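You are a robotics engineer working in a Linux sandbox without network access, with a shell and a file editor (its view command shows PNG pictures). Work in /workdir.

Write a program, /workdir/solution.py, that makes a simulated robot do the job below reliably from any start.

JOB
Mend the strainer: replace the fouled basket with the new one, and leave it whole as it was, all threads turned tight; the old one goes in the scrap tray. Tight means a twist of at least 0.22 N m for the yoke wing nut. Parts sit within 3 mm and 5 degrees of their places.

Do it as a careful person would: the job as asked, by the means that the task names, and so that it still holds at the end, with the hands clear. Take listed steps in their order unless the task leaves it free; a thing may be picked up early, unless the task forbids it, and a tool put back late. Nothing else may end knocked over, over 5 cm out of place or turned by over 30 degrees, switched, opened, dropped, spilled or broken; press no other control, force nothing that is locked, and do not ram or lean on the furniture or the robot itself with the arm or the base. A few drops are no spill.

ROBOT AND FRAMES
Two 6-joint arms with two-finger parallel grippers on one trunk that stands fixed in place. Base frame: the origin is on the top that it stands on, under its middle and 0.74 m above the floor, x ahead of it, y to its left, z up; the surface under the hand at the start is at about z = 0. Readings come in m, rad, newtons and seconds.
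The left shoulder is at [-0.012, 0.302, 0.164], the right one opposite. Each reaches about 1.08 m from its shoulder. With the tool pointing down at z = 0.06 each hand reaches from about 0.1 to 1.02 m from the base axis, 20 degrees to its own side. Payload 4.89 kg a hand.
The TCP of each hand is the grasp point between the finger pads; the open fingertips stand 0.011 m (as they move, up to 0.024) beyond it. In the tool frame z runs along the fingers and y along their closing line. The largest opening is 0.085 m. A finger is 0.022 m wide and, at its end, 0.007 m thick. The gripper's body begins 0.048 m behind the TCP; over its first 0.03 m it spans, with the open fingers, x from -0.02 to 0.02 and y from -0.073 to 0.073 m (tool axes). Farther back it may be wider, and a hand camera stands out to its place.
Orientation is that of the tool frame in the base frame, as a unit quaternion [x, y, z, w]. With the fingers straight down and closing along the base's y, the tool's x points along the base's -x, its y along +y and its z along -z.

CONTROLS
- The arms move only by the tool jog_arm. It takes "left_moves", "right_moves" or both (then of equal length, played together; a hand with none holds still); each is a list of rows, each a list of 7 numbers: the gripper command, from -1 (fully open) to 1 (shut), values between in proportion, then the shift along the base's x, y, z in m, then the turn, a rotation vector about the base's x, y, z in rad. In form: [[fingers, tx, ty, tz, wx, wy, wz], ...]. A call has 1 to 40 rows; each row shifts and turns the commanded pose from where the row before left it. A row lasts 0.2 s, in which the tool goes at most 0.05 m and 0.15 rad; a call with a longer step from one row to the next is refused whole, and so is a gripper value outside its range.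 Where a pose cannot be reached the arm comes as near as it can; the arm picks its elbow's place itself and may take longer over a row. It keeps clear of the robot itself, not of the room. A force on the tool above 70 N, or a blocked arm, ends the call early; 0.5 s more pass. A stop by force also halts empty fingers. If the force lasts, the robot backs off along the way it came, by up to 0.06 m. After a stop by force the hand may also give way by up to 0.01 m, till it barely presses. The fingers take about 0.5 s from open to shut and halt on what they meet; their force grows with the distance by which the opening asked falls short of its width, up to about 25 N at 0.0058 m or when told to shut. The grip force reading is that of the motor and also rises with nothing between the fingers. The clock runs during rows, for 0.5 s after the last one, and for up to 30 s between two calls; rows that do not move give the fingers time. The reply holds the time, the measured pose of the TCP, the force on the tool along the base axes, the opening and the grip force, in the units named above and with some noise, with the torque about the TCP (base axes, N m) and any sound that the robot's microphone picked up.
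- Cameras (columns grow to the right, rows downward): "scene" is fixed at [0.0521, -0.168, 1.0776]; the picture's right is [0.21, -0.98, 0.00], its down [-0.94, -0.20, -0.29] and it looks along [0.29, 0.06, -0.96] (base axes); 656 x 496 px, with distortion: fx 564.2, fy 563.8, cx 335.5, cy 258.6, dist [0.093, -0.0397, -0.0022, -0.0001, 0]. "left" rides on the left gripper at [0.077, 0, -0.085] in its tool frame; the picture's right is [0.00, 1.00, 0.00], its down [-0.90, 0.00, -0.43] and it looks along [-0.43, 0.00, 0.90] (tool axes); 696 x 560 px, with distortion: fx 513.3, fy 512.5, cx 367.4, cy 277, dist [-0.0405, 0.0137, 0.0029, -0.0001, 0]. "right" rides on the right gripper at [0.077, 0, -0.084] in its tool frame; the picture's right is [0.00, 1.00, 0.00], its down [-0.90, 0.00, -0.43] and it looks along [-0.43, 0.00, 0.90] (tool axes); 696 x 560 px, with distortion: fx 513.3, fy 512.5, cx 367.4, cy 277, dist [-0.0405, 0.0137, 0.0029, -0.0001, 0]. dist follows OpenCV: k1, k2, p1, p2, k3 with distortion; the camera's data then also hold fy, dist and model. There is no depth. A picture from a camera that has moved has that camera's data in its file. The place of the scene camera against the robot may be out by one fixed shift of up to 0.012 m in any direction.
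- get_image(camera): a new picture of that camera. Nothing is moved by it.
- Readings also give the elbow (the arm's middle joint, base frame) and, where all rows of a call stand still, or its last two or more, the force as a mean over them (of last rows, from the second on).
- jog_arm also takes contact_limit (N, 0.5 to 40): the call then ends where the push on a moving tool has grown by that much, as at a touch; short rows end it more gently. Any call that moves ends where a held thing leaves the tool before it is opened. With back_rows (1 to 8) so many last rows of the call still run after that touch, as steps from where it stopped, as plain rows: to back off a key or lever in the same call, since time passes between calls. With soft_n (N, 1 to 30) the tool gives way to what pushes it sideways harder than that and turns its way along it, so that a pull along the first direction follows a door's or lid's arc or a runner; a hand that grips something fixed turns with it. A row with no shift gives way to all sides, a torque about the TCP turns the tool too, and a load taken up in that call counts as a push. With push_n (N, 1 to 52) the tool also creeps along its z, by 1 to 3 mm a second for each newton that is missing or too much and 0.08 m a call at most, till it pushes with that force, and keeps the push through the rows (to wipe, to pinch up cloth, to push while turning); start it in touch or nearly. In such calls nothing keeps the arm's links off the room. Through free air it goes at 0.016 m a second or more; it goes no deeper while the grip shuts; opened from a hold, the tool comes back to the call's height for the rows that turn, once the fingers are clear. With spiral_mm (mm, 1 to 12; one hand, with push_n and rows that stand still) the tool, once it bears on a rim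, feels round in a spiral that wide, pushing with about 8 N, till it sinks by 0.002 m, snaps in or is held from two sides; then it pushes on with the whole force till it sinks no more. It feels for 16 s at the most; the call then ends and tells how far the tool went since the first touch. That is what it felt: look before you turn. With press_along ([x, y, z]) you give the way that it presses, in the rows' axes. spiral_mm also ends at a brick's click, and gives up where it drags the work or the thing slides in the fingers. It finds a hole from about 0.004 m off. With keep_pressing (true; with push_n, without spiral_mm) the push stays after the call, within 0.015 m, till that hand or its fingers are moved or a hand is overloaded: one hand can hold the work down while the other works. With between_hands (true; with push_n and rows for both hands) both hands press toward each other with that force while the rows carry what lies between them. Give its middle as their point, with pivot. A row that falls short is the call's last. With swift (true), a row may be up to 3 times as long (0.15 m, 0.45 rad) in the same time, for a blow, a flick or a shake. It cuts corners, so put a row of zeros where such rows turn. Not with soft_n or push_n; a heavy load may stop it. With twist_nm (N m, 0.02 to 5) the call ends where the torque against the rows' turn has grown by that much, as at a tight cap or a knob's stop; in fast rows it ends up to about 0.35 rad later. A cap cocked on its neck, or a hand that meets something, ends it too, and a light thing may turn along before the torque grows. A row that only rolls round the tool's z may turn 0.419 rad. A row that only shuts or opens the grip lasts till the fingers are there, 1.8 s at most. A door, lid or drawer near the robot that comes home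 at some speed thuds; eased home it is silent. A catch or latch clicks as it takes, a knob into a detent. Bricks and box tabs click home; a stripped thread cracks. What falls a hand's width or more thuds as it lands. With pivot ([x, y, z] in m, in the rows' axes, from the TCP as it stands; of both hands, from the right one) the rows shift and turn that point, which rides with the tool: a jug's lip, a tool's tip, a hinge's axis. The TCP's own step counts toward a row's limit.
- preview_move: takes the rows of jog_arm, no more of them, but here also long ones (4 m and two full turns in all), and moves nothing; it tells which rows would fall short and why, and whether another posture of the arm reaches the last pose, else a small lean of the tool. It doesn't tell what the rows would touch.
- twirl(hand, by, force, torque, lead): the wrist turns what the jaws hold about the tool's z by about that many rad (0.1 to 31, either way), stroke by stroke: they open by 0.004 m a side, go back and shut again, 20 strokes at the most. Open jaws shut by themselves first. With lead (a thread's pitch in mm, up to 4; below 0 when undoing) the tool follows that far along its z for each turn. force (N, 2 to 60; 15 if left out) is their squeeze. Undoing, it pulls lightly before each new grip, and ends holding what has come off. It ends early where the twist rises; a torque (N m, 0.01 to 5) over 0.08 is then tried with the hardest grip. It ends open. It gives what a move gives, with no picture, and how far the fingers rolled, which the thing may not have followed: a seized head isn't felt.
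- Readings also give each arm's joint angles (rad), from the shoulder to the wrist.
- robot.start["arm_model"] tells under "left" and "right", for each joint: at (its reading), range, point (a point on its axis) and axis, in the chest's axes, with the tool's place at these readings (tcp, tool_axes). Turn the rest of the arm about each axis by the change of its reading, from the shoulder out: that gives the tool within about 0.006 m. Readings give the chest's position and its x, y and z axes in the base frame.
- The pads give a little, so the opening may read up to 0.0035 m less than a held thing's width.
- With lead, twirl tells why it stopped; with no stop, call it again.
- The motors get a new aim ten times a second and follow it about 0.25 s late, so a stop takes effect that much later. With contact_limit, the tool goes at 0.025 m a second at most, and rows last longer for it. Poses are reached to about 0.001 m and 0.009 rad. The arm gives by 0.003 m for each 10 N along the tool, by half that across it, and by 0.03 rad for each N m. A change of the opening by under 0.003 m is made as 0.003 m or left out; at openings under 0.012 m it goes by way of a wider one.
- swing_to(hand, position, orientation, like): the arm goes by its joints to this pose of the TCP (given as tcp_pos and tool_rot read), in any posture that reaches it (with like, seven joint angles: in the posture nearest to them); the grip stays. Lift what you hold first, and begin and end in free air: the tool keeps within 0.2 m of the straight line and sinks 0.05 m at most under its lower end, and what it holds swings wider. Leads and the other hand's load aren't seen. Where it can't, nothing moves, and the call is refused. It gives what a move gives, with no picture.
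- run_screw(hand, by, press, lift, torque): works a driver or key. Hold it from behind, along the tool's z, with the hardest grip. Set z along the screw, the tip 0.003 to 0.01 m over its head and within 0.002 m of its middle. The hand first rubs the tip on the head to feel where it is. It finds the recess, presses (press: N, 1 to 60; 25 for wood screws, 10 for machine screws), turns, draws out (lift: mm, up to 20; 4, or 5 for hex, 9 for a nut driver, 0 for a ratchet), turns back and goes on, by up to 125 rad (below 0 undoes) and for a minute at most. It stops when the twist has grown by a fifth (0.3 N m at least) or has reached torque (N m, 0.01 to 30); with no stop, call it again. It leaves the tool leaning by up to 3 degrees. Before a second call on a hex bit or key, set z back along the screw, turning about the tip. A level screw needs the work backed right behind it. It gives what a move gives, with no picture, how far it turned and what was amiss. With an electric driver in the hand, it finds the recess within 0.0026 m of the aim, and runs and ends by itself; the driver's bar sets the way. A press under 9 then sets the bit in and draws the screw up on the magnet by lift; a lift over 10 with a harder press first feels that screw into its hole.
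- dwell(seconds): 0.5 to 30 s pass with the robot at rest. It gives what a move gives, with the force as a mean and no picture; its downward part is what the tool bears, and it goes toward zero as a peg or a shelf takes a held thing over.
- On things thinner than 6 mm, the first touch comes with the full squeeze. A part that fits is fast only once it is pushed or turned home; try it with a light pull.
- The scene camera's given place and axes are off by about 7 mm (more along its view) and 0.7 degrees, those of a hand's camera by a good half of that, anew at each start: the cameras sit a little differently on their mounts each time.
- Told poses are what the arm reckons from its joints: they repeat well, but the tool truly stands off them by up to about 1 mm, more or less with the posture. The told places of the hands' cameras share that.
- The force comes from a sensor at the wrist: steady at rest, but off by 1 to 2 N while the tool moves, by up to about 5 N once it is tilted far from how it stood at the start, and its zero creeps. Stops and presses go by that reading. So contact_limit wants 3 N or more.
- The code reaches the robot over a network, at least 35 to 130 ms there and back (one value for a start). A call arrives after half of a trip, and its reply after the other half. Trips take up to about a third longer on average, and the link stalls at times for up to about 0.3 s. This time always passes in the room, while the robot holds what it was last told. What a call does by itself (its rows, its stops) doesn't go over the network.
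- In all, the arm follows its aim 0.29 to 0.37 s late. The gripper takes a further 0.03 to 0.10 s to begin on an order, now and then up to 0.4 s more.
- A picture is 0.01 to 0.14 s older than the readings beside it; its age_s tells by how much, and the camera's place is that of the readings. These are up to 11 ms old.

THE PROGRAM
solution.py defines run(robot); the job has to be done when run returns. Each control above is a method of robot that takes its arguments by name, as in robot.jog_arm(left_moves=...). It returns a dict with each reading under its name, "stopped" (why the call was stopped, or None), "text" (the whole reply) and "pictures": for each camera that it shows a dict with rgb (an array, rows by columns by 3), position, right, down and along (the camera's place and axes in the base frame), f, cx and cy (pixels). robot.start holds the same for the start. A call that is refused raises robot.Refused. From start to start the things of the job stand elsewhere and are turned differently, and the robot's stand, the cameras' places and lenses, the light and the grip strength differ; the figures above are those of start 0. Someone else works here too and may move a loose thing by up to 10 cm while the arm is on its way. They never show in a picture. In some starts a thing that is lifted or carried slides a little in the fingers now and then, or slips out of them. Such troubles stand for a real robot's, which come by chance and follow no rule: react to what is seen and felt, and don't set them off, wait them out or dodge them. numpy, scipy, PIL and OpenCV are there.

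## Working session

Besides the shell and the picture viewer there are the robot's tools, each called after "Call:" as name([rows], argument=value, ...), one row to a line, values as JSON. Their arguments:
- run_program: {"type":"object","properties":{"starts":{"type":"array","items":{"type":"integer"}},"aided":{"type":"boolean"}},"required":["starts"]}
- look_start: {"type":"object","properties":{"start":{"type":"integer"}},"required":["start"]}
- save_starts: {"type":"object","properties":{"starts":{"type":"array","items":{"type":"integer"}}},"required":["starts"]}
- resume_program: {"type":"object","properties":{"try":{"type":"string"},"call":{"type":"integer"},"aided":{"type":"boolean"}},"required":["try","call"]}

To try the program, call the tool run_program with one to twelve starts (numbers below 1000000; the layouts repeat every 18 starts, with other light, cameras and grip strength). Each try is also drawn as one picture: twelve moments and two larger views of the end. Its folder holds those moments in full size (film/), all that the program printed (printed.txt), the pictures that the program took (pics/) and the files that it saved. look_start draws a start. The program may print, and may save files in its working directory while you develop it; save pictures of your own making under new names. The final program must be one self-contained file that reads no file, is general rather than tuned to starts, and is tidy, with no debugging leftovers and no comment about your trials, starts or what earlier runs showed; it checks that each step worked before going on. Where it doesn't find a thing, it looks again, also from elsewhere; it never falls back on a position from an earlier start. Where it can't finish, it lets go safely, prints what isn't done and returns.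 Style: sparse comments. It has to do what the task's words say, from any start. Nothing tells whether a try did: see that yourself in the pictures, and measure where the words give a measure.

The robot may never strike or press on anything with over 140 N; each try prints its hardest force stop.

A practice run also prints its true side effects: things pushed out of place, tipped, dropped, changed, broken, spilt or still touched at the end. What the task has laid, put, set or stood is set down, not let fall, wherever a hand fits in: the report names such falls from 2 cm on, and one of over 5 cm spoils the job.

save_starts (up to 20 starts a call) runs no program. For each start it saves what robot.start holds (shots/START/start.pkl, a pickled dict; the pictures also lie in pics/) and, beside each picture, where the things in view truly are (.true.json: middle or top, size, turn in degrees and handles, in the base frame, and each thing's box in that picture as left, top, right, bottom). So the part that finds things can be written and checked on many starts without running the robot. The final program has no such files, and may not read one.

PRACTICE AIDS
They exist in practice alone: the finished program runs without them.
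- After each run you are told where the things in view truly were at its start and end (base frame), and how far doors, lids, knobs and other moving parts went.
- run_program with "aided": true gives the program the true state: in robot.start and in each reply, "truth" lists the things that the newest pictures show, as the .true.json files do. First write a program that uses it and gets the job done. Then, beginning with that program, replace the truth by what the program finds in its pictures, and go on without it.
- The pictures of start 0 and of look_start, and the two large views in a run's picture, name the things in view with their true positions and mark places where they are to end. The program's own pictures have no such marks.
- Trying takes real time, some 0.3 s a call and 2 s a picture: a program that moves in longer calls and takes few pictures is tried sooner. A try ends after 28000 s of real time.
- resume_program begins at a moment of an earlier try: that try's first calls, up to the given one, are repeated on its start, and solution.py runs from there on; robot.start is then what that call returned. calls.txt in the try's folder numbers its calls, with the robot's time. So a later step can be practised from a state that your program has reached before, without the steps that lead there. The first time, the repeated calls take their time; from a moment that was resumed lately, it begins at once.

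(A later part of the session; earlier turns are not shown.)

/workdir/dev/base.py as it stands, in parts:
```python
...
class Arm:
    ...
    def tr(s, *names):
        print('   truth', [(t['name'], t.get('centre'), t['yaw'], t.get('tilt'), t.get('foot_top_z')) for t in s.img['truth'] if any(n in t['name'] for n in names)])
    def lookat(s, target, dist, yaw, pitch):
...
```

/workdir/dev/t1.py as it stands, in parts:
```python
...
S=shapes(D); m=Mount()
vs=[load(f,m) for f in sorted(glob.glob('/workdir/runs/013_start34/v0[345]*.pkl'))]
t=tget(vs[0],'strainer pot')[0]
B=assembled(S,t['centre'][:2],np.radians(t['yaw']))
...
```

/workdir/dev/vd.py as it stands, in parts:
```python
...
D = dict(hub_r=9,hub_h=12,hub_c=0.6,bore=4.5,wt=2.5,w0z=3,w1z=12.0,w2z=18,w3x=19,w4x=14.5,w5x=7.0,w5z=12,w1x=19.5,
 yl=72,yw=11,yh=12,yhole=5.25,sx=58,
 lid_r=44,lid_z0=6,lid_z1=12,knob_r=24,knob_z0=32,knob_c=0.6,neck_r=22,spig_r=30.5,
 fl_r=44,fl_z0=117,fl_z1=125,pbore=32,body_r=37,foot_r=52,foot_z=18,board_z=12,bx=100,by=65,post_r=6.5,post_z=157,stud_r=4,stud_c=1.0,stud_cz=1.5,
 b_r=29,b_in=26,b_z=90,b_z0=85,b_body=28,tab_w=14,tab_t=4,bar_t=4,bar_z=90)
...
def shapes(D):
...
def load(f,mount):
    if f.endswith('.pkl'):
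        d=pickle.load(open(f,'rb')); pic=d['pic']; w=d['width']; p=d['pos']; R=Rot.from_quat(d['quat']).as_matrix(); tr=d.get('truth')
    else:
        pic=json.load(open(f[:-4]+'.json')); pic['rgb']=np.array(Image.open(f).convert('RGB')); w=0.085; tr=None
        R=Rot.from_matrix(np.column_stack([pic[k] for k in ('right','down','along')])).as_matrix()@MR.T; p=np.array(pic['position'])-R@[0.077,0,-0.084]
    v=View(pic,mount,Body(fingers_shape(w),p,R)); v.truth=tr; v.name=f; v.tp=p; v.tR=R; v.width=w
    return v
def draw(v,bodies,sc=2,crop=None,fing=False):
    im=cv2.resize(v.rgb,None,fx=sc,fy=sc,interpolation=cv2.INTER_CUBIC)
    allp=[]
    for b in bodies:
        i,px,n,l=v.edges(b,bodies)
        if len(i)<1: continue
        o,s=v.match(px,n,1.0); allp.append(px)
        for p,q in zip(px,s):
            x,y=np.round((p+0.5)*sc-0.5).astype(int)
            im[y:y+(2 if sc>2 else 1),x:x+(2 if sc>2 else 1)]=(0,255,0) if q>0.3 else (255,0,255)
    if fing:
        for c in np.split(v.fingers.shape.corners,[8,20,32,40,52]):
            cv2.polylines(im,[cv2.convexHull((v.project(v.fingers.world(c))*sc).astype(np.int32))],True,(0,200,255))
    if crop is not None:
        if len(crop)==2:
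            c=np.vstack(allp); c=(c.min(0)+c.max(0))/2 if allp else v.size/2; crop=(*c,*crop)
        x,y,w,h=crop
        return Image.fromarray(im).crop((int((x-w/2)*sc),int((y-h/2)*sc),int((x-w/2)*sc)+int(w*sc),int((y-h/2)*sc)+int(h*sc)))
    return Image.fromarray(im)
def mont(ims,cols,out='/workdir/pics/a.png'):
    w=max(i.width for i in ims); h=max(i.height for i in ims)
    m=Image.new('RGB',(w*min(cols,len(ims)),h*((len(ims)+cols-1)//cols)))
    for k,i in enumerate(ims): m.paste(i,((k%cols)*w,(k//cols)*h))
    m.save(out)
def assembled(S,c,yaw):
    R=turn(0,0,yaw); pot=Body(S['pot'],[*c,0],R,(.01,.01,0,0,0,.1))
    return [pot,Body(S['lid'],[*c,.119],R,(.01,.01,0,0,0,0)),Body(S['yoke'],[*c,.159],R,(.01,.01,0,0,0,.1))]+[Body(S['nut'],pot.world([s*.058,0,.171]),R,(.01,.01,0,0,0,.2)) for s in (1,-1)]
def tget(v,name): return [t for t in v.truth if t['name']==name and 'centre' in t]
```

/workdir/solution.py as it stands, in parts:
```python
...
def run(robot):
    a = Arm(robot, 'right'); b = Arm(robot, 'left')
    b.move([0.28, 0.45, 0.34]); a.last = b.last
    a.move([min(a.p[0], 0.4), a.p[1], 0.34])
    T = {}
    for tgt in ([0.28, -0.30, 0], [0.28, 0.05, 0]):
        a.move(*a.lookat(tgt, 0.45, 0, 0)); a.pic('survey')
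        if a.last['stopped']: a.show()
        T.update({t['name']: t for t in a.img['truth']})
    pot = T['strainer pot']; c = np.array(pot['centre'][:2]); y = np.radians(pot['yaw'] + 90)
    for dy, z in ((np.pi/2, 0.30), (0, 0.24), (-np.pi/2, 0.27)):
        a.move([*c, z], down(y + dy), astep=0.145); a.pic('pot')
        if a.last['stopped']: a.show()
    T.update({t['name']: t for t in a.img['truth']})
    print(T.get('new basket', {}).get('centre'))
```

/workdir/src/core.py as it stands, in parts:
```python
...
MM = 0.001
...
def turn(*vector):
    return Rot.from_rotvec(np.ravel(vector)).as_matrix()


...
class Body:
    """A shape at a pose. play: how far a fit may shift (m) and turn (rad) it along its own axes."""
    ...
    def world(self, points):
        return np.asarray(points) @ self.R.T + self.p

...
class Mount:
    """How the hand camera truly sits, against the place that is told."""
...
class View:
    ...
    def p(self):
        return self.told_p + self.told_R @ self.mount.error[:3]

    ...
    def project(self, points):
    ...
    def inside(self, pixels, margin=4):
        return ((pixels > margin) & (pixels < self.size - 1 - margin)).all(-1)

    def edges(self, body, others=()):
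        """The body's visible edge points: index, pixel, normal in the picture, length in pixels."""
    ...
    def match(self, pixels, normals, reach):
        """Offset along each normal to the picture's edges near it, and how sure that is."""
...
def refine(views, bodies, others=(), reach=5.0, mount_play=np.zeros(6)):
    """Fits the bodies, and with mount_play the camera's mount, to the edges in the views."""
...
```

View /workdir/pics/a.png

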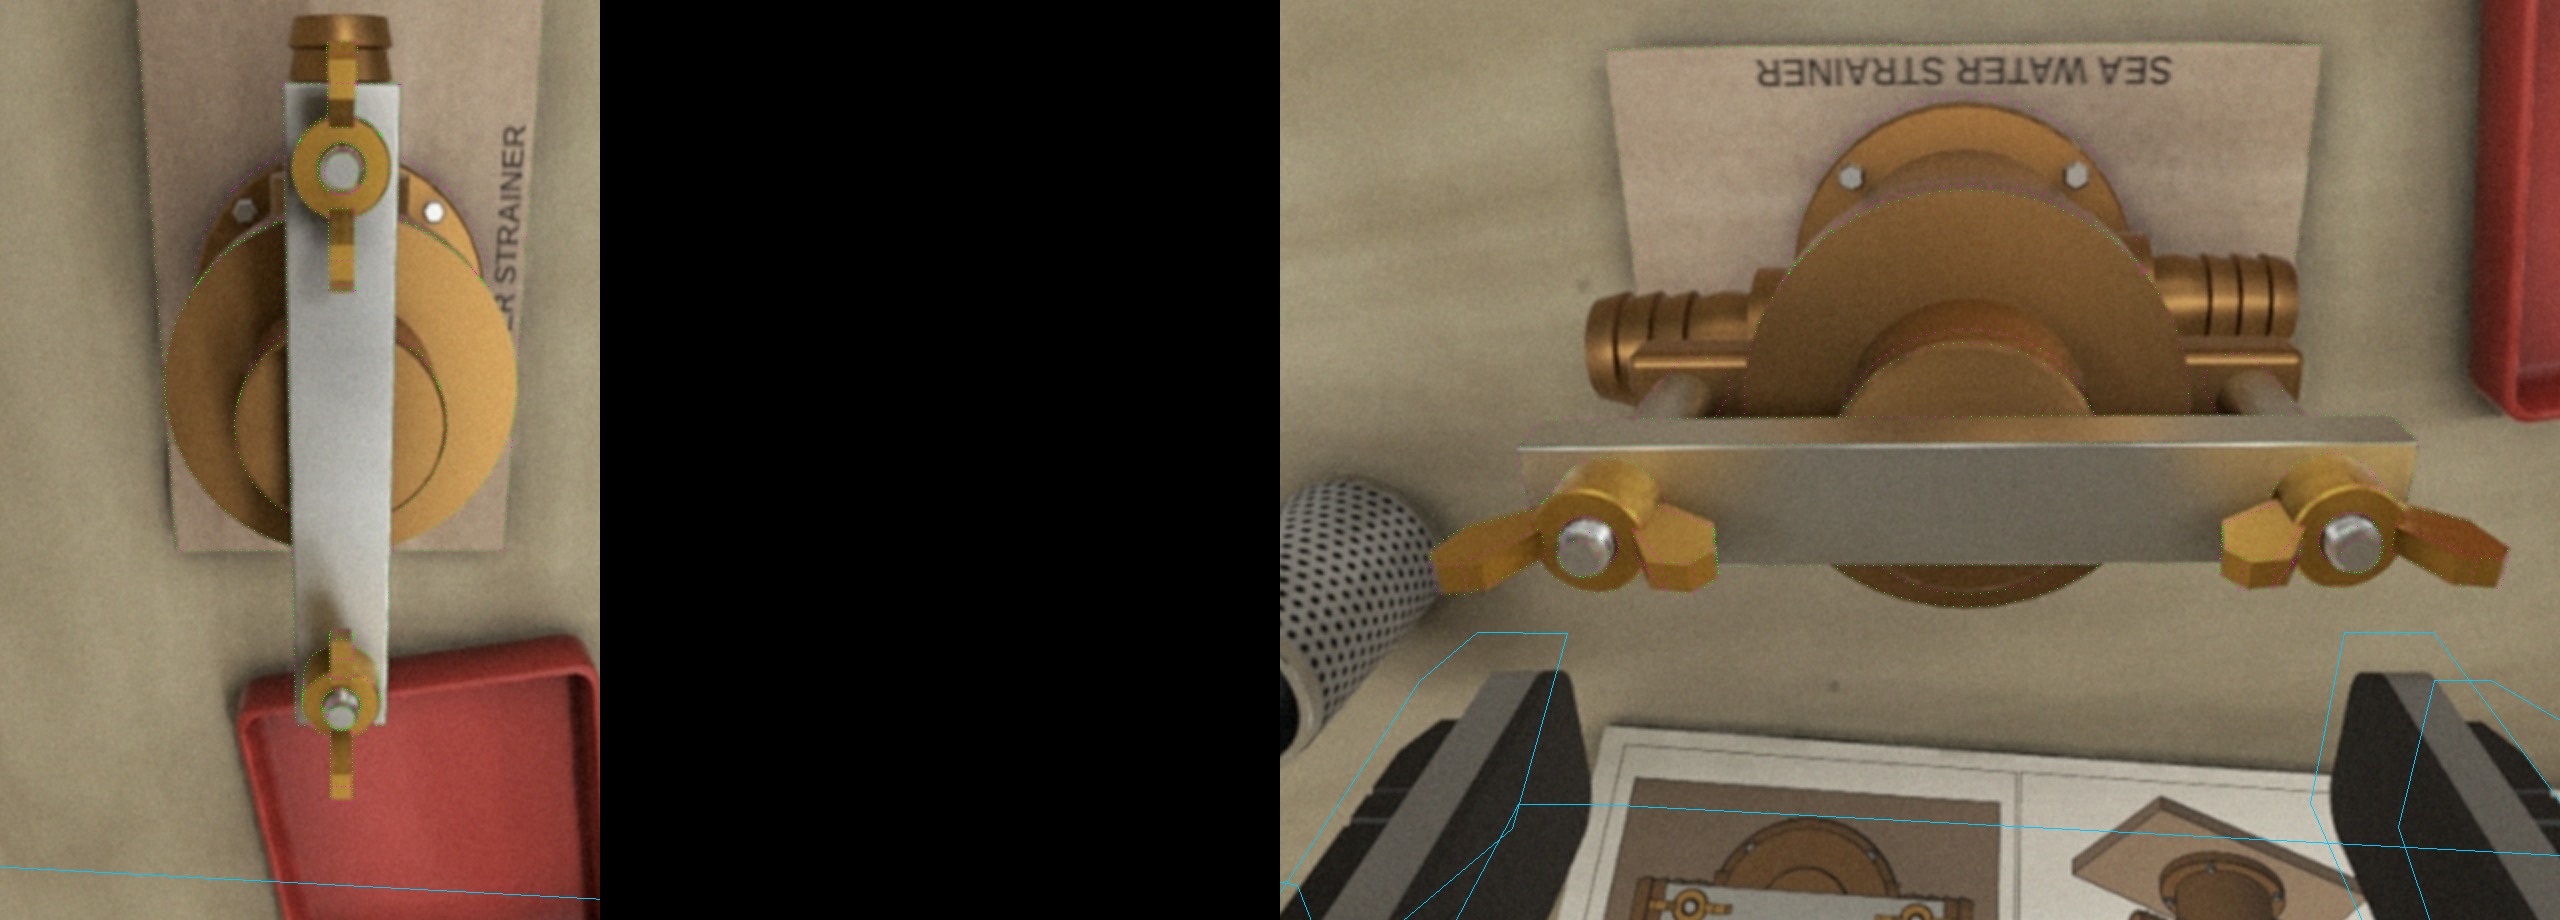

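```bash
cd /workdir/dev && sed -i 's/\[8,20,32,40,52\]/[8,20,32,40,52][:0]+[8,20,28,36,48]/' vd.py && cat > dims.py <<'E'
from vd import *
import time
KIND={'strainer pot':'pot','strainer lid':'lid','clamp yoke':'yoke','yoke wing nut':'nut','new basket':'basket'}
MP=np.r_[[.004]*3,[.008]*3]
S=shapes(D)
sets=[]
for d in sorted(glob.glob('/workdir/runs/01[123]_start*'))[::2]:
    m=Mount(); vs=[load(f,m) for f in sorted(glob.glob(d+'/v0[345]*.pkl'))]
    t=tget(vs[0],'strainer pot')[0]; B=assembled(S,t['centre'][:2],np.radians(t['yaw']))
    for b,k in zip(B,['pot','lid','yoke','nut','nut']): b.k=k
    refine(vs,B,reach=12,mount_play=MP)
    sets.append((vs,B,True))
    print(d,(m.error*1000).round(1),((B[0].p[:2]-t['centre'][:2])*1000).round(1),[round(b.score,2) for b in B])
    if 0:
      for f in sorted(glob.glob(d+'/v*.pkl')):
        v=load(f,m)
        for t in tget(v,'new basket'):
            b=Body(S['basket'],[*t['centre'][:2],0],turn(0,0,np.radians(t['yaw'])),(.005,.005,0,0,0,.1)); b.k='basket'
            refine([v],[b],B,reach=4)
            if b.seen>300: sets.append(([v],[b],False))
m=Mount(); vs=[load('/workdir/runs/003_start0/pics/%03d_right.png'%i,m) for i in (15,20,30)]
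t=json.load(open(glob.glob('/workdir/shots/0/pics/*scene.true.json')[0])); t=t if isinstance(t,list) else t['things']
t=[x for x in t if x['name']=='strainer pot'][0]
B=assembled(S,t['centre'][:2],np.radians(t['yaw']))
for b,k in zip(B,['pot','lid','yoke','nut','nut']): b.k=k
refine(vs,B,reach=12,mount_play=MP); print(m.error,[round(b.score,2) for b in B]); sets.append((vs,B,True))
for f in sorted(glob.glob('/workdir/runs/0[01][67890]_start0/v[01]*.pkl')):
    v=load(f,m); B=[]
    for t in v.truth:
        k=KIND.get(t['name'])
        if k and 'centre' in t and t.get('tilt',0)<3:
            if k=='basket' and 0.015<t['foot_top_z'][0]<0.1: continue
            b=Body(S[k],[*t['centre'][:2],t['foot_top_z'][0]],turn(0,0,np.radians(t['yaw'])),(.002,.002,.0005,.005,.005,.05) if k!='pot' else (.002,.002,0,0,0,.02)); b.k=k; B.append(b)
    if not B: continue
    refine([v],B,reach=5); sets.append(([v],B,False))
print(len(sets))
def score(k,shape):
    tot=0
    for vs,B,_ in sets:
        for b in B:
            if b.k!=k: continue
            old=b.shape; b.shape=shape
            for v in vs:
                i,px,n,l=v.edges(b,B)
                if len(i)>2: tot+=(v.match(px,n,0.8)[1]-0.1)@l
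            b.shape=old
    return tot
P={'nut':'hub_r hub_h bore wt w0z w1z w1x w2z w3x w4x w5x w5z','yoke':'yl yw yh yhole','lid':'lid_r lid_z0 lid_z1 knob_r knob_z0',
'pot':'fl_r fl_z0 fl_z1 pbore foot_r foot_z board_z post_r post_z stud_r stud_c stud_cz','basket':'b_r b_in b_z b_z0 b_body tab_w tab_t bar_t bar_z'}
for it,steps in enumerate(([-4,-3,-2,-1,-.5,.5,1,2,3,4],[-1,-.5,-.25,.25,.5,1],[-.3,-.15,.15,.3])):
    for k,names in P.items():
        for n in names.split():
            base=D[n]; best=(score(k,shapes(D)[k]),base)
            st=[s for s in steps if abs(s)<=1 or 'z' in n or n in('foot_r','pbore','tab_w','b_in')]
            for s in st:
                D[n]=base+s
                try: best=max(best,(score(k,shapes(D)[k]),D[n]))
                except Exception as e: pass
            D[n]=round(best[1],2)
        S=shapes(D)
    for vs,B,c in sets:
        for b in B: b.shape=S[b.k]
        refine(vs,B,reach=2,mount_play=MP if c else np.zeros(6))
    print(it,D,flush=True)
    pickle.dump(D,open('D.pkl','wb'))
print(m.error)
E
export OMP_NUM_THREADS=1; timeout 570 python3 dims.py
```

```text
/workdir/runs/011_start10 [ 1.9 -3.6 -0.8 -6.8  0.4 -0.1] [0.6 0.7] [np.float64(0.46), np.float64(0.55), np.float64(0.73), np.float64(0.43), np.float64(0.45)]
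/workdir/runs/011_start3 [-2.3  1.6  6.   1.3  0.3 -0.4] [ 1.5 -0.9] [np.float64(0.52), np.float64(0.55), np.float64(0.74), np.float64(0.49), np.float64(0.44)]
/workdir/runs/012_start22 [-1.1  2.7  2.5 -6.1  1.5  1.9] [ 1.  -1.4] [np.float64(0.48), np.float64(0.54), np.float64(0.71), np.float64(0.46), np.float64(0.47)]
/workdir/runs/012_start24 [  0.3   0.  -10.1  -1.    1.7   0.4] [ 0.4 -0.1] [np.float64(0.5), np.float64(0.57), np.float64(0.72), np.float64(0.49), np.float64(0.52)]
/workdir/runs/012_start26 [-1.   1.2  0.1  5.  -4.3 -1.4] [-0.  1.] [np.float64(0.51), np.float64(0.55), np.float64(0.74), np.float64(0.5), np.float64(0.49)]
/workdir/runs/013_start29 [ 0.2 -0.7  5.2  0.6  4.6  1.6] [-0.5 -0.8] [np.float64(0.46), np.float64(0.54), np.float64(0.7), np.float64(0.49), np.float64(0.45)]
/workdir/runs/013_start31 [ 0.3  1.4 -7.4 -1.2  0.  -2.7] [-0.6 -0.9] [np.float64(0.49), np.float64(0.56), np.float64(0.73), np.float64(0.47), np.float64(0.49)]
/workdir/runs/013_start33 [-0.9 -1.7  1.4  3.4  1.9 -1.2] [-0.2  0.8] [np.float64(0.48), np.float64(0.53), np.float64(0.72), np.float64(0.46), np.float64(0.44)]
/workdir/runs/013_start35 [-3.   2.4 -4.7 -6.3  2.8  0.8] [-0.7  1.2] [np.float64(0.52), np.float64(0.55), np.float64(0.71), np.float64(0.24), np.float64(0.53)]
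[ 0.00269457 -0.00179738 -0.0028204  -0.01157519  0.00979526 -0.00266933] [np.float64(0.38), np.float64(0.46), np.float64(0.63), np.float64(0.35), np.float64(0.14)]
72
0 {'hub_r': 9, 'hub_h': 11.5, 'hub_c': 0.6, 'bore': 4.5, 'wt': 2.5, 'w0z': 0, 'w1z': 11.5, 'w2z': 19, 'w3x': 18, 'w4x': 13.5, 'w5x': 7.0, 'w5z': 12.5, 'w1x': 19.5, 'yl': 72, 'yw': 11, 'yh': 11.5, 'yhole': 5.25, 'sx': 58, 'lid_r': 44, 'lid_z0': 10, 'lid_z1': 12.5, 'knob_r': 23, 'knob_z0': 36, 'knob_c': 0.6, 'neck_r': 22, 'spig_r': 30.5, 'fl_r': 44.5, 'fl_z0': 114, 'fl_z1': 124.5, 'pbore': 32, 'body_r': 37, 'foot_r': 50, 'foot_z': 21, 'board_z': 12, 'bx': 100, 'by': 65, 'post_r': 7.0, 'post_z': 159, 'stud_r': 4, 'stud_c': 1.0, 'stud_cz': 1.0, 'b_r': 28.5, 'b_in': 26, 'b_z': 90, 'b_z0': 89, 'b_body': 29, 'tab_w': 13, 'tab_t': 3, 'bar_t': 4, 'bar_z': 90}
1 {'hub_r': 9, 'hub_h': 11.5, 'hub_c': 0.6, 'bore': 4.25, 'wt': 2.25, 'w0z': -0.25, 'w1z': 10.5, 'w2z': 19, 'w3x': 18, 'w4x': 12.5, 'w5x': 7.0, 'w5z': 12.0, 'w1x': 19.25, 'yl': 72, 'yw': 11, 'yh': 11.5, 'yhole': 5.0, 'sx': 58, 'lid_r': 44, 'lid_z0': 11, 'lid_z1': 12.5, 'knob_r': 23, 'knob_z0': 36.25, 'knob_c': 0.6, 'neck_r': 22, 'spig_r': 30.5, 'fl_r': 44.5, 'fl_z0': 113.75, 'fl_z1': 124.5, 'pbore': 32, 'body_r': 37, 'foot_r': 50, 'foot_z': 20.5, 'board_z': 12.25, 'bx': 100, 'by': 65, 'post_r': 7.0, 'post_z': 159.25, 'stud_r': 4, 'stud_c': 1.0, 'stud_cz': 1.0, 'b_r': 28.5, 'b_in': 26, 'b_z': 89.75, 'b_z0': 89.25, 'b_body': 29, 'tab_w': 13, 'tab_t': 3, 'bar_t': 4, 'bar_z': 89.75}
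2 {'hub_r': 9, 'hub_h': 11.5, 'hub_c': 0.6, 'bore': 4.4, 'wt': 2.25, 'w0z': 0.05, 'w1z': 10.35, 'w2z': 19, 'w3x': 18.15, 'w4x': 12.5, 'w5x': 7.0, 'w5z': 12.0, 'w1x': 19.25, 'yl': 72, 'yw': 11, 'yh': 11.5, 'yhole': 5.0, 'sx': 58, 'lid_r': 44, 'lid_z0': 11.3, 'lid_z1': 12.5, 'knob_r': 23, 'knob_z0': 36.4, 'knob_c': 0.6, 'neck_r': 22, 'spig_r': 30.5, 'fl_r': 44.35, 'fl_z0': 113.45, 'fl_z1': 124.35, 'pbore': 32, 'body_r': 37, 'foot_r': 50.15, 'foot_z': 20.8, 'board_z': 12.4, 'bx': 100, 'by': 65, 'post_r': 7.15, 'post_z': 159.1, 'stud_r': 4, 'stud_c': 0.85, 'stud_cz': 1.0, 'b_r': 28.65, 'b_in': 26, 'b_z': 89.75, 'b_z0': 89.55, 'b_body': 28.85, 'tab_w': 13, 'tab_t': 3, 'bar_t': 4, 'bar_z': 89.6}
[ 0.00350207 -0.0011044  -0.00284715 -0.00753267  0.00996949 -0.00608409]
```

```bash
cd /workdir/dev && cat >> vd.py <<'E'
D.update(hub_h=11.7,bore=4.4,wt=2.3,w0z=1.5,w1z=10.4,w1x=19.3,w2z=19,w3x=18.1,w4x=12.5,yh=11.7,yhole=5.1,lid_z0=6,lid_z1=12.5,knob_r=23.5,knob_z0=36,fl_r=44.2,fl_z0=113.5,fl_z1=124.6,foot_r=50,foot_z=20.5,post_r=7,post_z=159,stud_c=0.9,stud_cz=1.0,b_r=28.8,b_body=28.5,tab_w=13,tab_t=3.5)
KIND={'strainer pot':'pot','strainer lid':'lid','clamp yoke':'yoke','yoke wing nut':'nut','new basket':'basket'}
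MP=np.r_[.003,.003,.006,[.006]*3]
def from_truth(v,S,kinds=None):
    B=[]
    for t in v.truth:
        k=KIND.get(t['name'])
        if k and 'centre' in t and t.get('tilt',0)<5:
            b=Body(S[k],[*t['centre'][:2],t['foot_top_z'][0]],turn(0,0,np.radians(t['yaw'])),(.002,.002,.0005,.005,.005,.05) if k!='pot' else (.002,.002,0,0,0,.02)); b.k=k; b.t=t; B.append(b)
    return B
E
cat > t2.py <<'E'
from vd import *
S=shapes(D); m=Mount()
# calibrate on start 0 with open-pot views
vs=[load(f,m) for f in sorted(glob.glob('/workdir/runs/007_start0/v1[1-4]*.pkl'))]
B=[b for b in from_truth(vs[0],S) if b.k=='pot']
refine(vs,B,reach=10,mount_play=MP);print(refine(vs,B,reach=3,mount_play=MP),m.error.round(4),B[0].p,B[0].t)
ims=[]
for f,k,crop in (('006_start0/v01','nut',(200,150)),('009_start0/v05','nut',(200,150)),('007_start0/v08','lid',(400,300)),('008_start0/v06','basket',(400,300)),('007_start0/v12','pot',(400,300)),('008_start0/v05','basket',(200,150))):
    v=load(glob.glob('/workdir/runs/'+f+'*.pkl')[0],m); B=from_truth(v,S); refine([v],B,reach=5)
    b=max([b for b in B if b.k==k],key=lambda b:b.seen); print(f,b.p.round(4),b.t['centre'],b.t['foot_top_z'],round(b.score,2))
    c=v.edges(b,B)[1]; c=(c.max(0)+c.min(0))/2
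    ims.append(draw(v,B,4 if crop[0]==200 else 2,(*c,*crop),True))
mont(ims,2)
E
python3 t2.py
```

```text
0.6112676041226662 [ 0.0038 -0.0013 -0.0027 -0.0094  0.0052 -0.0059] [ 0.42446251 -0.20217569  0.        ] {'name': 'strainer pot', 'centre': [0.425, -0.201, 0.094], 'size': [0.2, 0.13, 0.188], 'yaw': -85.0, 'tilt': 0, 'foot_top_z': [0.0, 0.188]}
006_start0/v01 [ 0.4293 -0.2598  0.213 ] [0.429, -0.259, 0.224] [0.213, 0.236] 0.59
009_start0/v05 [ 0.4298 -0.2604  0.192 ] [0.43, -0.259, 0.204] [0.192, 0.215] 0.56
007_start0/v08 [ 0.4243 -0.2028  0.1189] [0.424, -0.201, 0.139] [0.119, 0.159] 0.53
008_start0/v06 [ 0.2762 -0.2104 -0.0005] [0.277, -0.209, 0.061] [0.0, 0.121] 0.51
007_start0/v12 [ 0.4243 -0.2023  0.    ] [0.425, -0.201, 0.094] [0.0, 0.188] 0.64
008_start0/v05 [ 0.2756 -0.2099 -0.0008] [0.276, -0.208, 0.061] [0.0, 0.121] 0.64
```

View /workdir/pics/a.png

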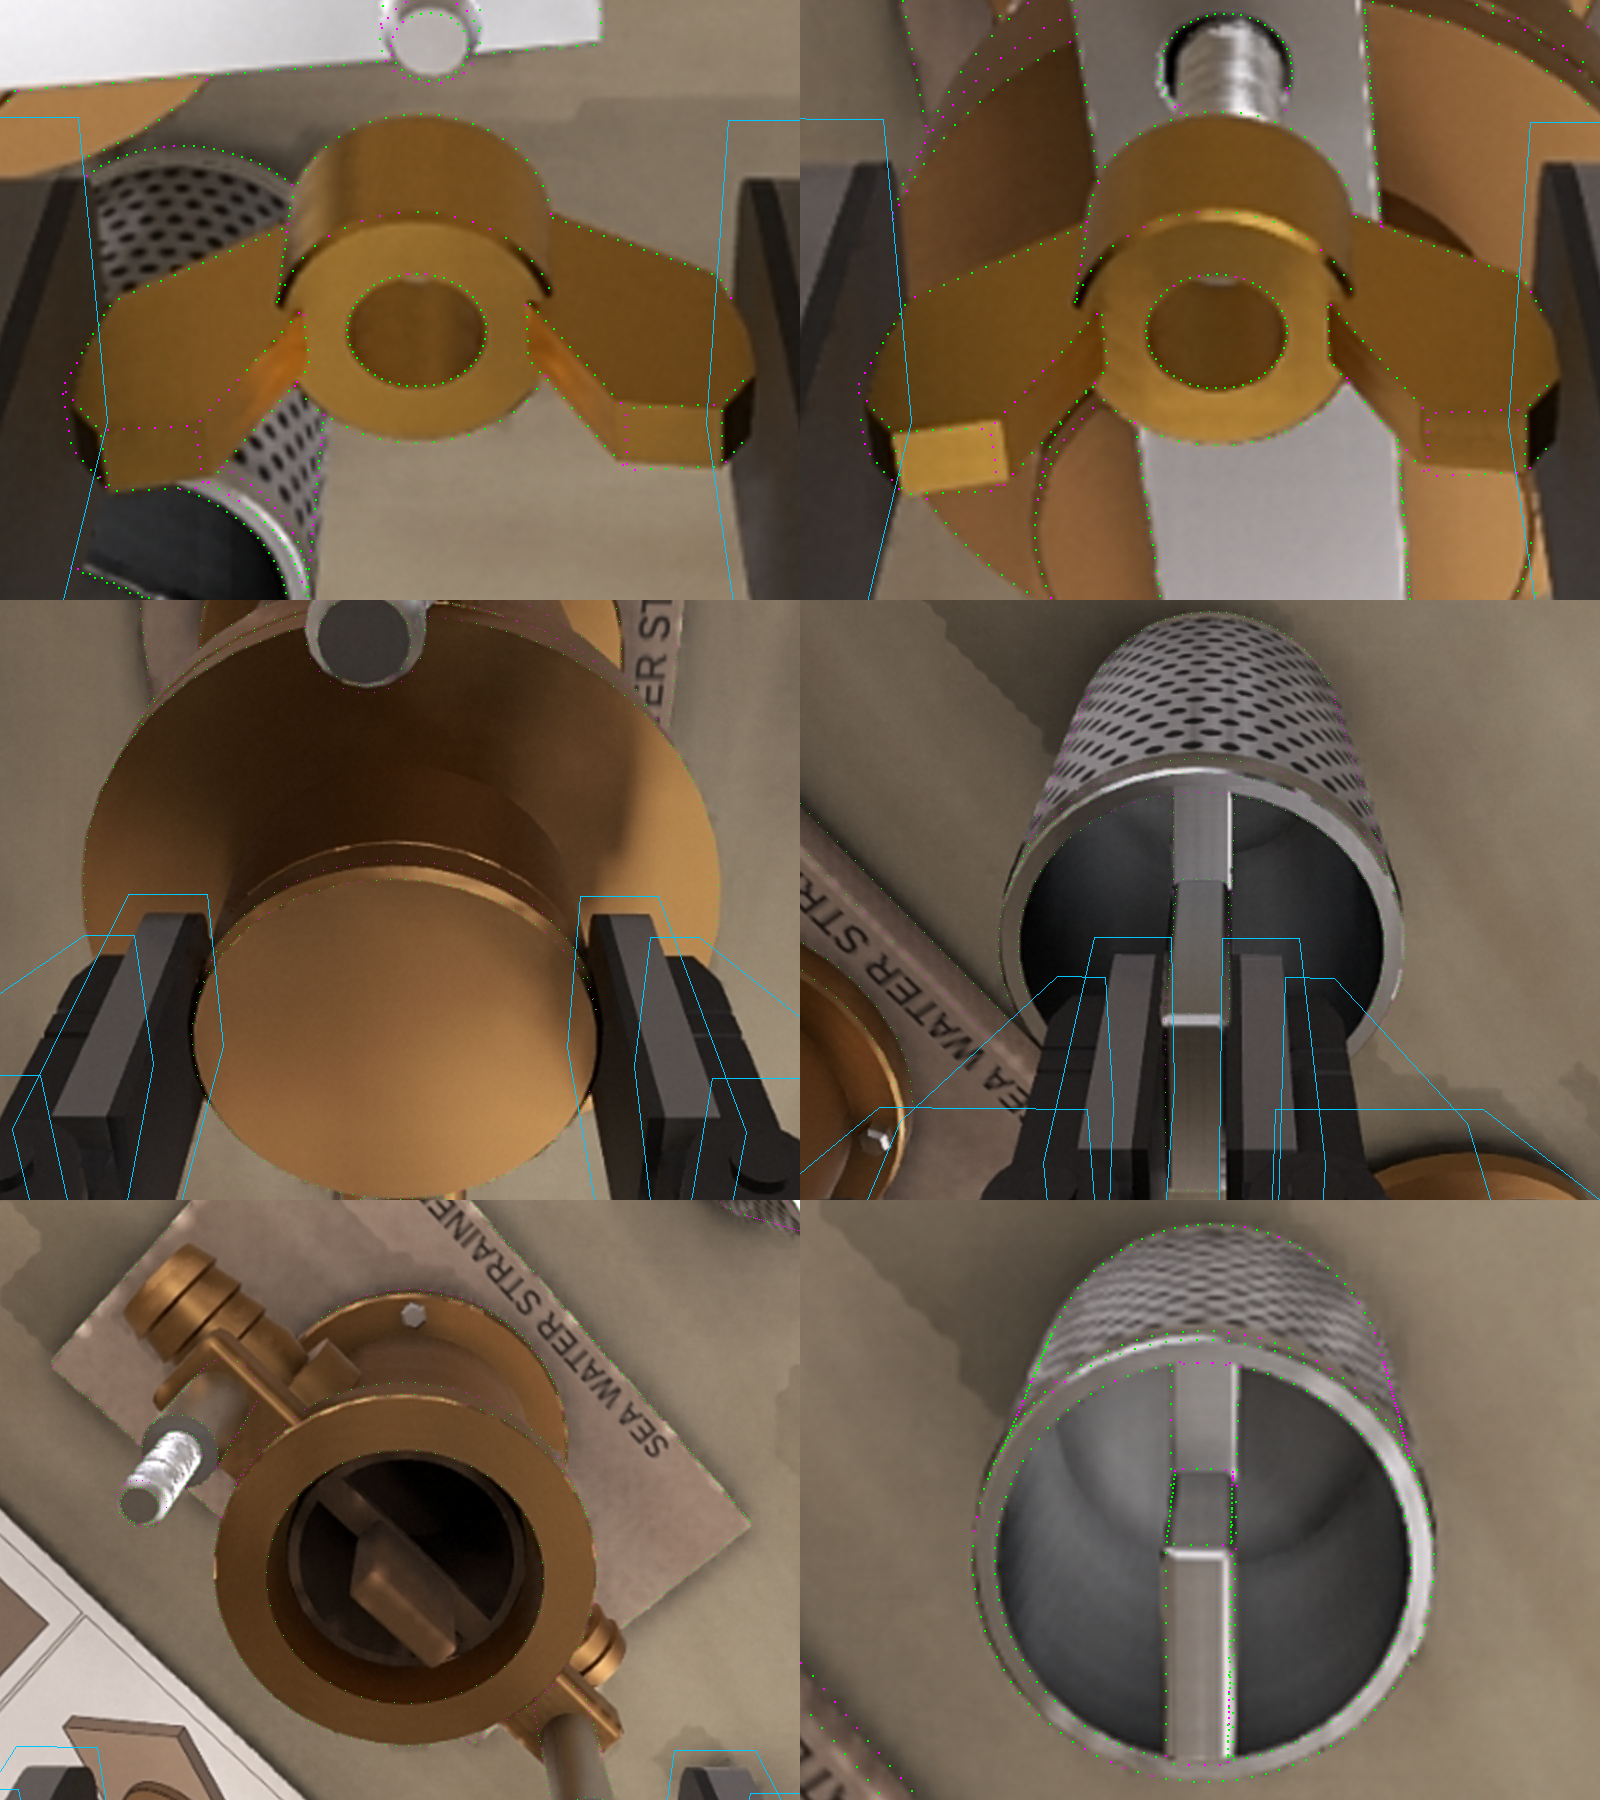

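```bash
cd /workdir/dev && cat > t3.py <<'E'
from vd import *
np.set_printoptions(precision=2,suppress=True,linewidth=200)
def chroma(rgb):
    l=np.log(cv2.GaussianBlur(rgb.astype(np.float32),(0,0),1.5)+6)
    return np.dstack([l[...,0]-l[...,2],l[...,0]-l[...,1],l[...,1]])
for d in sorted(glob.glob('/workdir/runs/01[123]_start*')):
    m=Mount(); vs=[load(f,m) for f in sorted(glob.glob(d+'/v*.pkl'))]
    T={}
    for v in vs:
        for t in v.truth:
            if 'centre' in t: T[t['name']]=t
    tab=np.median(np.vstack([chroma(v.rgb)[:380].reshape(-1,3) for v in vs[:2]]),0)
    out={}
    def add(k,v,t,pts):
        b=Body(None,[*t['centre'][:2],0],turn(0,0,np.radians(t['yaw']))); px=v.project(b.world(np.array(pts)*MM)); ok=v.inside(px)&(px[:,1]<370)
        c=chroma(v.rgb); px=px[ok].astype(int); out.setdefault(k,[]).extend(c[px[:,1],px[:,0]]-tab)
    for v in vs:
        add('lid',v,T['strainer pot'],[(0,s*34,131) for s in (1,-1)]+[(x,s*17,159) for s in (1,-1) for x in (-5,5)])
        add('yoke',v,T['strainer pot'],[(x,0,171) for x in (-20,0,20)])
        add('tray',v,T['scrap tray'],[(x,y,4) for x in (-30,30) for y in (-30,30)])
        add('basket',v,T['new basket'],[(x,y,70) for x in (-12,12) for y in (-12,12)])
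    for v in vs[2:]: add('nut',v,T['strainer pot'],[(s*58+x,0,188) for s in (1,-1) for x in (-14,14)])
    pad=np.median(chroma(vs[0].rgb)[420:470,70:130].reshape(-1,3),0)
    med=np.array([np.median(chroma(v.rgb)[:380].reshape(-1,3),0)-tab for v in vs])
    print(d[-7:],tab,'pad',(pad-tab)[:2],*[f'{k} {np.median(x,0)[:2]}' for k,x in out.items()], 'spread',np.ptp(med,axis=0)[:2])
E
python3 t3.py
```

```text
start10 [0.27 0.09 4.76] pad [-0.22 -0.06] lid [0.52 0.21] yoke [-0.28 -0.1 ] tray [0.63 0.73] basket [-0.25 -0.08] nut [0.8 0.2] spread [0.03 0.02]
_start2 [0.27 0.07 4.88] pad [0.02 0.01] lid [0.49 0.2 ] yoke [-0.26 -0.09] tray [0.61 0.7 ] basket [-0.26 -0.08] nut [0.4  0.14] spread [0.01 0.01]
numpy/_core/fromnumeric.py:3860: RuntimeWarning: Mean of empty slice.
  return _methods._mean(a, axis=axis, dtype=dtype,
numpy/_core/_methods.py:144: RuntimeWarning: invalid value encountered in scalar divide
  ret = ret.dtype.type(ret / rcount)
Traceback (most recent call last):
  File "/workdir/dev/t3.py", line 25, in <module>
    print(d[-7:],tab,'pad',(pad-tab)[:2],*[f'{k} {np.median(x,0)[:2]}' for k,x in out.items()], 'spread',np.ptp(med,axis=0)[:2])
                                                  ~~~~~~~~~~~~~~^^^^
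IndexError: invalid index to scalar variable.
```

```bash
cd /workdir/dev && sed -i 's/for k,x in out.items()\]/for k,x in out.items() if len(x)]/' t3.py && python3 t3.py
```

```text
start10 [0.27 0.09 4.76] pad [-0.22 -0.06] lid [0.52 0.21] yoke [-0.28 -0.1 ] tray [0.63 0.73] basket [-0.25 -0.08] nut [0.8 0.2] spread [0.03 0.02]
_start2 [0.27 0.07 4.88] pad [0.02 0.01] lid [0.49 0.2 ] yoke [-0.26 -0.09] tray [0.61 0.7 ] basket [-0.26 -0.08] nut [0.4  0.14] spread [0.01 0.01]
_start3 [0.3  0.1  4.71] pad [-0.24 -0.07] lid [0.52 0.2 ] yoke [-0.26 -0.09] basket [-0.27 -0.1 ] nut [0.68 0.16] spread [0.02 0.01]
start19 [0.33 0.11 4.85] pad [-0.26 -0.08] lid [0.46 0.16] yoke [-0.3 -0.1] tray [0.55 0.7 ] basket [-0.26 -0.08] nut [0.71 0.18] spread [0.06 0.02]
start22 [0.25 0.05 4.85] pad [-0.3  -0.09] lid [0.52 0.22] yoke [-0.22 -0.07] tray [0.57 0.7 ] basket [-0.24 -0.06] nut [0.7 0.2] spread [0.03 0.01]
start23 [0.22 0.04 4.81] pad [-0.23 -0.07] lid [0.5  0.21] yoke [-0.26 -0.08] tray [0.58 0.69] basket [-0.3 -0.1] nut [0.72 0.2 ] spread [0.01 0.01]
start24 [0.28 0.11 4.95] pad [-0.27 -0.08] lid [0.5 0.2] yoke [-0.28 -0.11] tray [0.54 0.66] basket [-0.25 -0.08] nut [0.73 0.19] spread [0.03 0.02]
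start25 [0.23 0.06 4.95] pad [-0.25 -0.07] lid [0.51 0.21] yoke [-0.21 -0.06] tray [0.58 0.68] basket [-0.24 -0.08] nut [0.76 0.21] spread [0.02 0.01]
start26 [0.3  0.09 4.82] pad [-0.27 -0.08] lid [0.49 0.19] yoke [-0.27 -0.09] tray [0.64 0.75] basket [-0.28 -0.1 ] nut [0.54 0.12] spread [0.02 0.01]
start27 [0.3  0.09 4.84] pad [-0.13 -0.04] lid [0.52 0.22] yoke [-0.19 -0.06] tray [0.55 0.66] basket [-0.27 -0.1 ] nut [0.6  0.16] spread [0.02 0.01]
start29 [0.27 0.06 4.73] pad [-0.26 -0.08] lid [0.52 0.2 ] yoke [-0.26 -0.06] tray [0.6  0.72] basket [-0.24 -0.08] nut [0.72 0.17] spread [0.02 0.01]
start30 [0.17 0.02 4.85] pad [-0.26 -0.08] lid [0.51 0.2 ] yoke [-0.24 -0.08] tray [0.6  0.71] basket [-0.23 -0.09] nut [0.79 0.2 ] spread [0.01 0.01]
start31 [0.32 0.13 4.95] pad [-0.23 -0.07] lid [0.54 0.22] yoke [-0.17 -0.05] tray [0.7  0.78] nut [0.83 0.2 ] spread [0.01 0.01]
start32 [0.39 0.14 4.62] pad [-0.19 -0.06] lid [0.51 0.19] yoke [-0.26 -0.08] tray [0.57 0.7 ] basket [-0.26 -0.09] nut [0.51 0.14] spread [0.03 0.02]
start33 [0.27 0.08 4.7 ] pad [-0.23 -0.06] lid [0.52 0.21] yoke [-0.25 -0.08] tray [0.49 0.61] basket [-0.26 -0.09] nut [0.8  0.21] spread [0.02 0.01]
start34 [0.29 0.09 4.87] pad [-0.22 -0.06] lid [0.53 0.21] yoke [-0.25 -0.08] tray [0.55 0.66] basket [-0.2  -0.06] nut [0.71 0.18] spread [0.01 0.01]
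start35 [0.34 0.11 4.81] pad [-0.24 -0.07] lid [0.54 0.22] yoke [-0.18 -0.05] tray [0.59 0.72] basket [-0.29 -0.1 ] nut [0.14 0.05] spread [0.01 0.01]
```

```bash
cd /workdir/dev && cat > lay.py <<'E'
import json,glob,numpy as np,pickle
L={}
for s in range(18):
    T={}
    for f in glob.glob(f'/workdir/shots/{s}/pics/*.true.json'):
        t=json.load(open(f)); t=t if isinstance(t,list) else t['things']
        for x in t:
            if 'centre' in x: T[x['name']]=x
    for d in glob.glob('/workdir/runs/01[123]_start*'):
        if int(d.split('start')[1])%18==s:
            for f in glob.glob(d+'/v*.pkl'):
                for x in pickle.load(open(f,'rb'))['truth']:
                    if 'centre' in x: T[x['name']]=x
    L[s]=T
    p=T['strainer pot']; c=np.array(p['centre'][:2]); y=np.radians(p['yaw']); B=np.array([.06,-.42])
    st=[c+k*.058*np.array([np.cos(y),np.sin(y)]) for k in(1,-1)]
    def pol(q): q=np.array(q[:2])-B; return f'{np.hypot(*q):.3f}@{np.degrees(np.arctan2(q[1],q[0])):4.0f}'
    g=lambda n:(T[n]['centre'][:2],T[n]['yaw']) if n in T else None
    b=T.get('new basket')
    print(s,'pot',c,p['yaw'],'studs',[pol(q) for q in st],'pole %.2f'%min(np.hypot(*q) for q in st),'| basket',g('new basket'),b and pol(b['centre']),b and '%.2f'%np.hypot(*(c-b['centre'][:2])),'| tray',g('scrap tray'),'| leaf',g('leaflet'))
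pickle.dump(L,open('layouts.pkl','wb'))
E
python3 lay.py; python3 -c "
import pickle
s=pickle.load(open('/workdir/shots/0/start.pkl','rb'))
import pprint; pprint.pprint(s['arm_model']['right'],width=200); print([k for k in s])"
```

```text
0 pot [ 0.425 -0.201] -85.0 studs ['0.404@  24', '0.454@  38'] pole 0.44 | basket ([0.276, -0.208], -121.0) 0.303@  44 0.15 | tray None | leaf ([0.648, -0.175], -89.0)
1 pot [ 0.263 -0.135] -54.0 studs ['0.336@  45', '0.372@  63'] pole 0.25 | basket ([0.257, -0.354], 154.0) 0.208@  19 0.22 | tray ([0.215, 0.203], -126.0) | leaf ([0.531, -0.145], -101.0)
2 pot [ 0.254 -0.211] -130.0 studs ['0.227@  46', '0.343@  48'] pole 0.33 | basket ([0.183, -0.471], -31.0) 0.133@ -23 0.27 | tray ([0.283, 0.029], -74.0) | leaf ([0.5, -0.285], -89.0)
3 pot [ 0.148 -0.138] -95.0 studs ['0.239@  70', '0.352@  75'] pole 0.17 | basket ([0.167, -0.358], -127.0) 0.124@  30 0.22 | tray ([0.181, 0.179], -102.0) | leaf ([0.418, -0.096], -82.0)
4 pot [ 0.296 -0.124] -85.0 studs ['0.339@  45', '0.422@  57'] pole 0.30 | basket ([0.441, -0.199], -115.0) 0.440@  30 0.16 | tray ([0.322, 0.195], -110.0) | leaf ([0.643, -0.138], -89.0)
5 pot [ 0.243 -0.122] -133.0 studs ['0.293@  61', '0.407@  57'] pole 0.26 | basket ([0.341, -0.486], -50.0) 0.289@ -13 0.38 | tray ([0.209, 0.154], -113.0) | leaf ([0.629, -0.055], -92.0)
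6 pot [ 0.199 -0.154] -79.0 studs ['0.257@  54', '0.347@  68'] pole 0.21 | basket ([0.272, -0.334], 177.0) 0.229@  22 0.19 | tray ([0.243, 0.154], -104.0) | leaf ([0.532, -0.018], -77.0)
7 pot [ 0.087 -0.153] -166.0 studs ['0.255@  97', '0.293@  73'] pole 0.17 | basket ([0.26, -0.342], 25.0) 0.215@  21 0.26 | tray ([0.239, 0.119], -108.0) | leaf ([0.455, -0.235], -97.0)
8 pot [ 0.144 -0.154] -93.0 studs ['0.223@  69', '0.335@  75'] pole 0.18 | basket ([0.325, -0.236], -120.0) 0.323@  35 0.20 | tray ([0.334, 0.104], -54.0) | leaf ([0.592, -0.084], -92.0)
9 pot [ 0.366 -0.132] -70.0 studs ['0.401@  36', '0.446@  50'] pole 0.35 | basket ([0.285, -0.414], 60.0) 0.225@   2 0.29 | tray ([0.248, 0.129], -64.0) | leaf ([0.614, -0.091], -94.0)
10 pot [ 0.191 -0.164] -63.0 studs ['0.258@  52', '0.325@  71'] pole 0.20 | basket ([0.193, -0.351], 121.0) 0.150@  27 0.19 | tray ([0.252, 0.143], -89.0) | leaf ([0.474, -0.181], -100.0)
11 pot [ 0.204 -0.165] -107.0 studs ['0.237@  58', '0.350@  63'] pole 0.25 | basket ([0.366, -0.075], 125.0) 0.461@  48 0.19 | tray ([0.36, 0.139], -93.0) | leaf ([0.598, -0.156], -92.0)
12 pot [ 0.182 -0.187] -158.0 studs ['0.222@  72', '0.309@  55'] pole 0.24 | basket ([0.295, -0.362], 22.0) 0.242@  14 0.21 | tray ([0.299, 0.111], -82.0) | leaf ([0.514, -0.064], -91.0)
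13 pot [ 0.303 -0.094] -55.0 studs ['0.392@  45', '0.428@  61'] pole 0.27 | basket ([0.396, -0.34], 149.0) 0.345@  13 0.26 | tray ([0.408, 0.132], -91.0) | leaf ([0.622, -0.075], -88.0)
14 pot [ 0.189 -0.042] -117.0 studs ['0.342@  73', '0.457@  70'] pole 0.19 | basket ([0.271, -0.248], -175.0) 0.272@  39 0.22 | tray ([0.283, 0.22], -130.0) | leaf ([0.552, -0.003], -97.0)
15 pot [ 0.167 -0.08 ] -96.0 studs ['0.300@  70', '0.413@  74'] pole 0.17 | basket ([0.274, -0.349], 177.0) 0.225@  18 0.29 | tray ([0.111, 0.205], -71.0) | leaf ([0.398, -0.066], -88.0)
16 pot [ 0.291 -0.108] -97.0 studs ['0.339@  49', '0.440@  57'] pole 0.30 | basket ([0.366, -0.333], 144.0) 0.318@  16 0.24 | tray ([0.276, 0.133], -87.0) | leaf ([0.587, -0.08], -102.0)
17 pot [ 0.31 -0.12] -50.0 studs ['0.385@  42', '0.405@  58'] pole 0.28 | basket ([0.2, -0.307], -161.0) 0.180@  39 0.22 | tray ([0.368, 0.166], -73.0) | leaf ([0.607, -0.201], -81.0)
{'at': [-0.36966, -0.24365, 0.0, 1.62961, 1.38666, 1.57097, -0.36966],
 'axis': [[0.0, 0.0, 1.0], [0.3614, 0.9324, 0.0], [0.0, 0.0, 0.0], [0.3614, 0.9324, 0.0], [-0.3614, -0.9324, 0.0], [-0.9324, 0.3614, -0.0008], [0.0007, -0.0005, -1.0]],
 'point': [[0.06, -0.42, 0.0], [0.1099, -0.2913, 0.0], [0.1099, -0.2913, 0.0], [-0.0331, -0.3764, 0.4125], [0.3262, -0.5157, 0.4846], [0.3721, -0.3972, 0.4846], [0.4654, -0.4334, 0.3846]],
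 'range': [[-2.96706, 2.96706], [-1.65806, 1.95477], [0.0, 0.0], [0.03491, 2.86234], [-1.15192, 4.76475], [-2.96706, 2.96706], [-3.05433, 3.05433]],
 'slides': [False, False, False, False, False, False, False],
 'tcp': [0.4655, -0.4335, 0.2426],
 'tool_axes': [[-1.0, 0.0001, -0.0007], [0.0001, 1.0, -0.0005], [0.0007, -0.0005, -1.0]]}
['stopped', 'text', 'clock', 'left_tcp_pos', 'left_tool_rot', 'left_contact_force', 'left_moment', 'left_width', 'left_finger_force', 'left_joint angles', 'left_elbow', 'right_tcp_pos', 'right_tool_rot', 'right_contact_force', 'right_moment', 'right_width', 'right_finger_force', 'right_joint angles', 'right_elbow', 'chest position', 'chest axes', 'pictures', 'arm_model']
```

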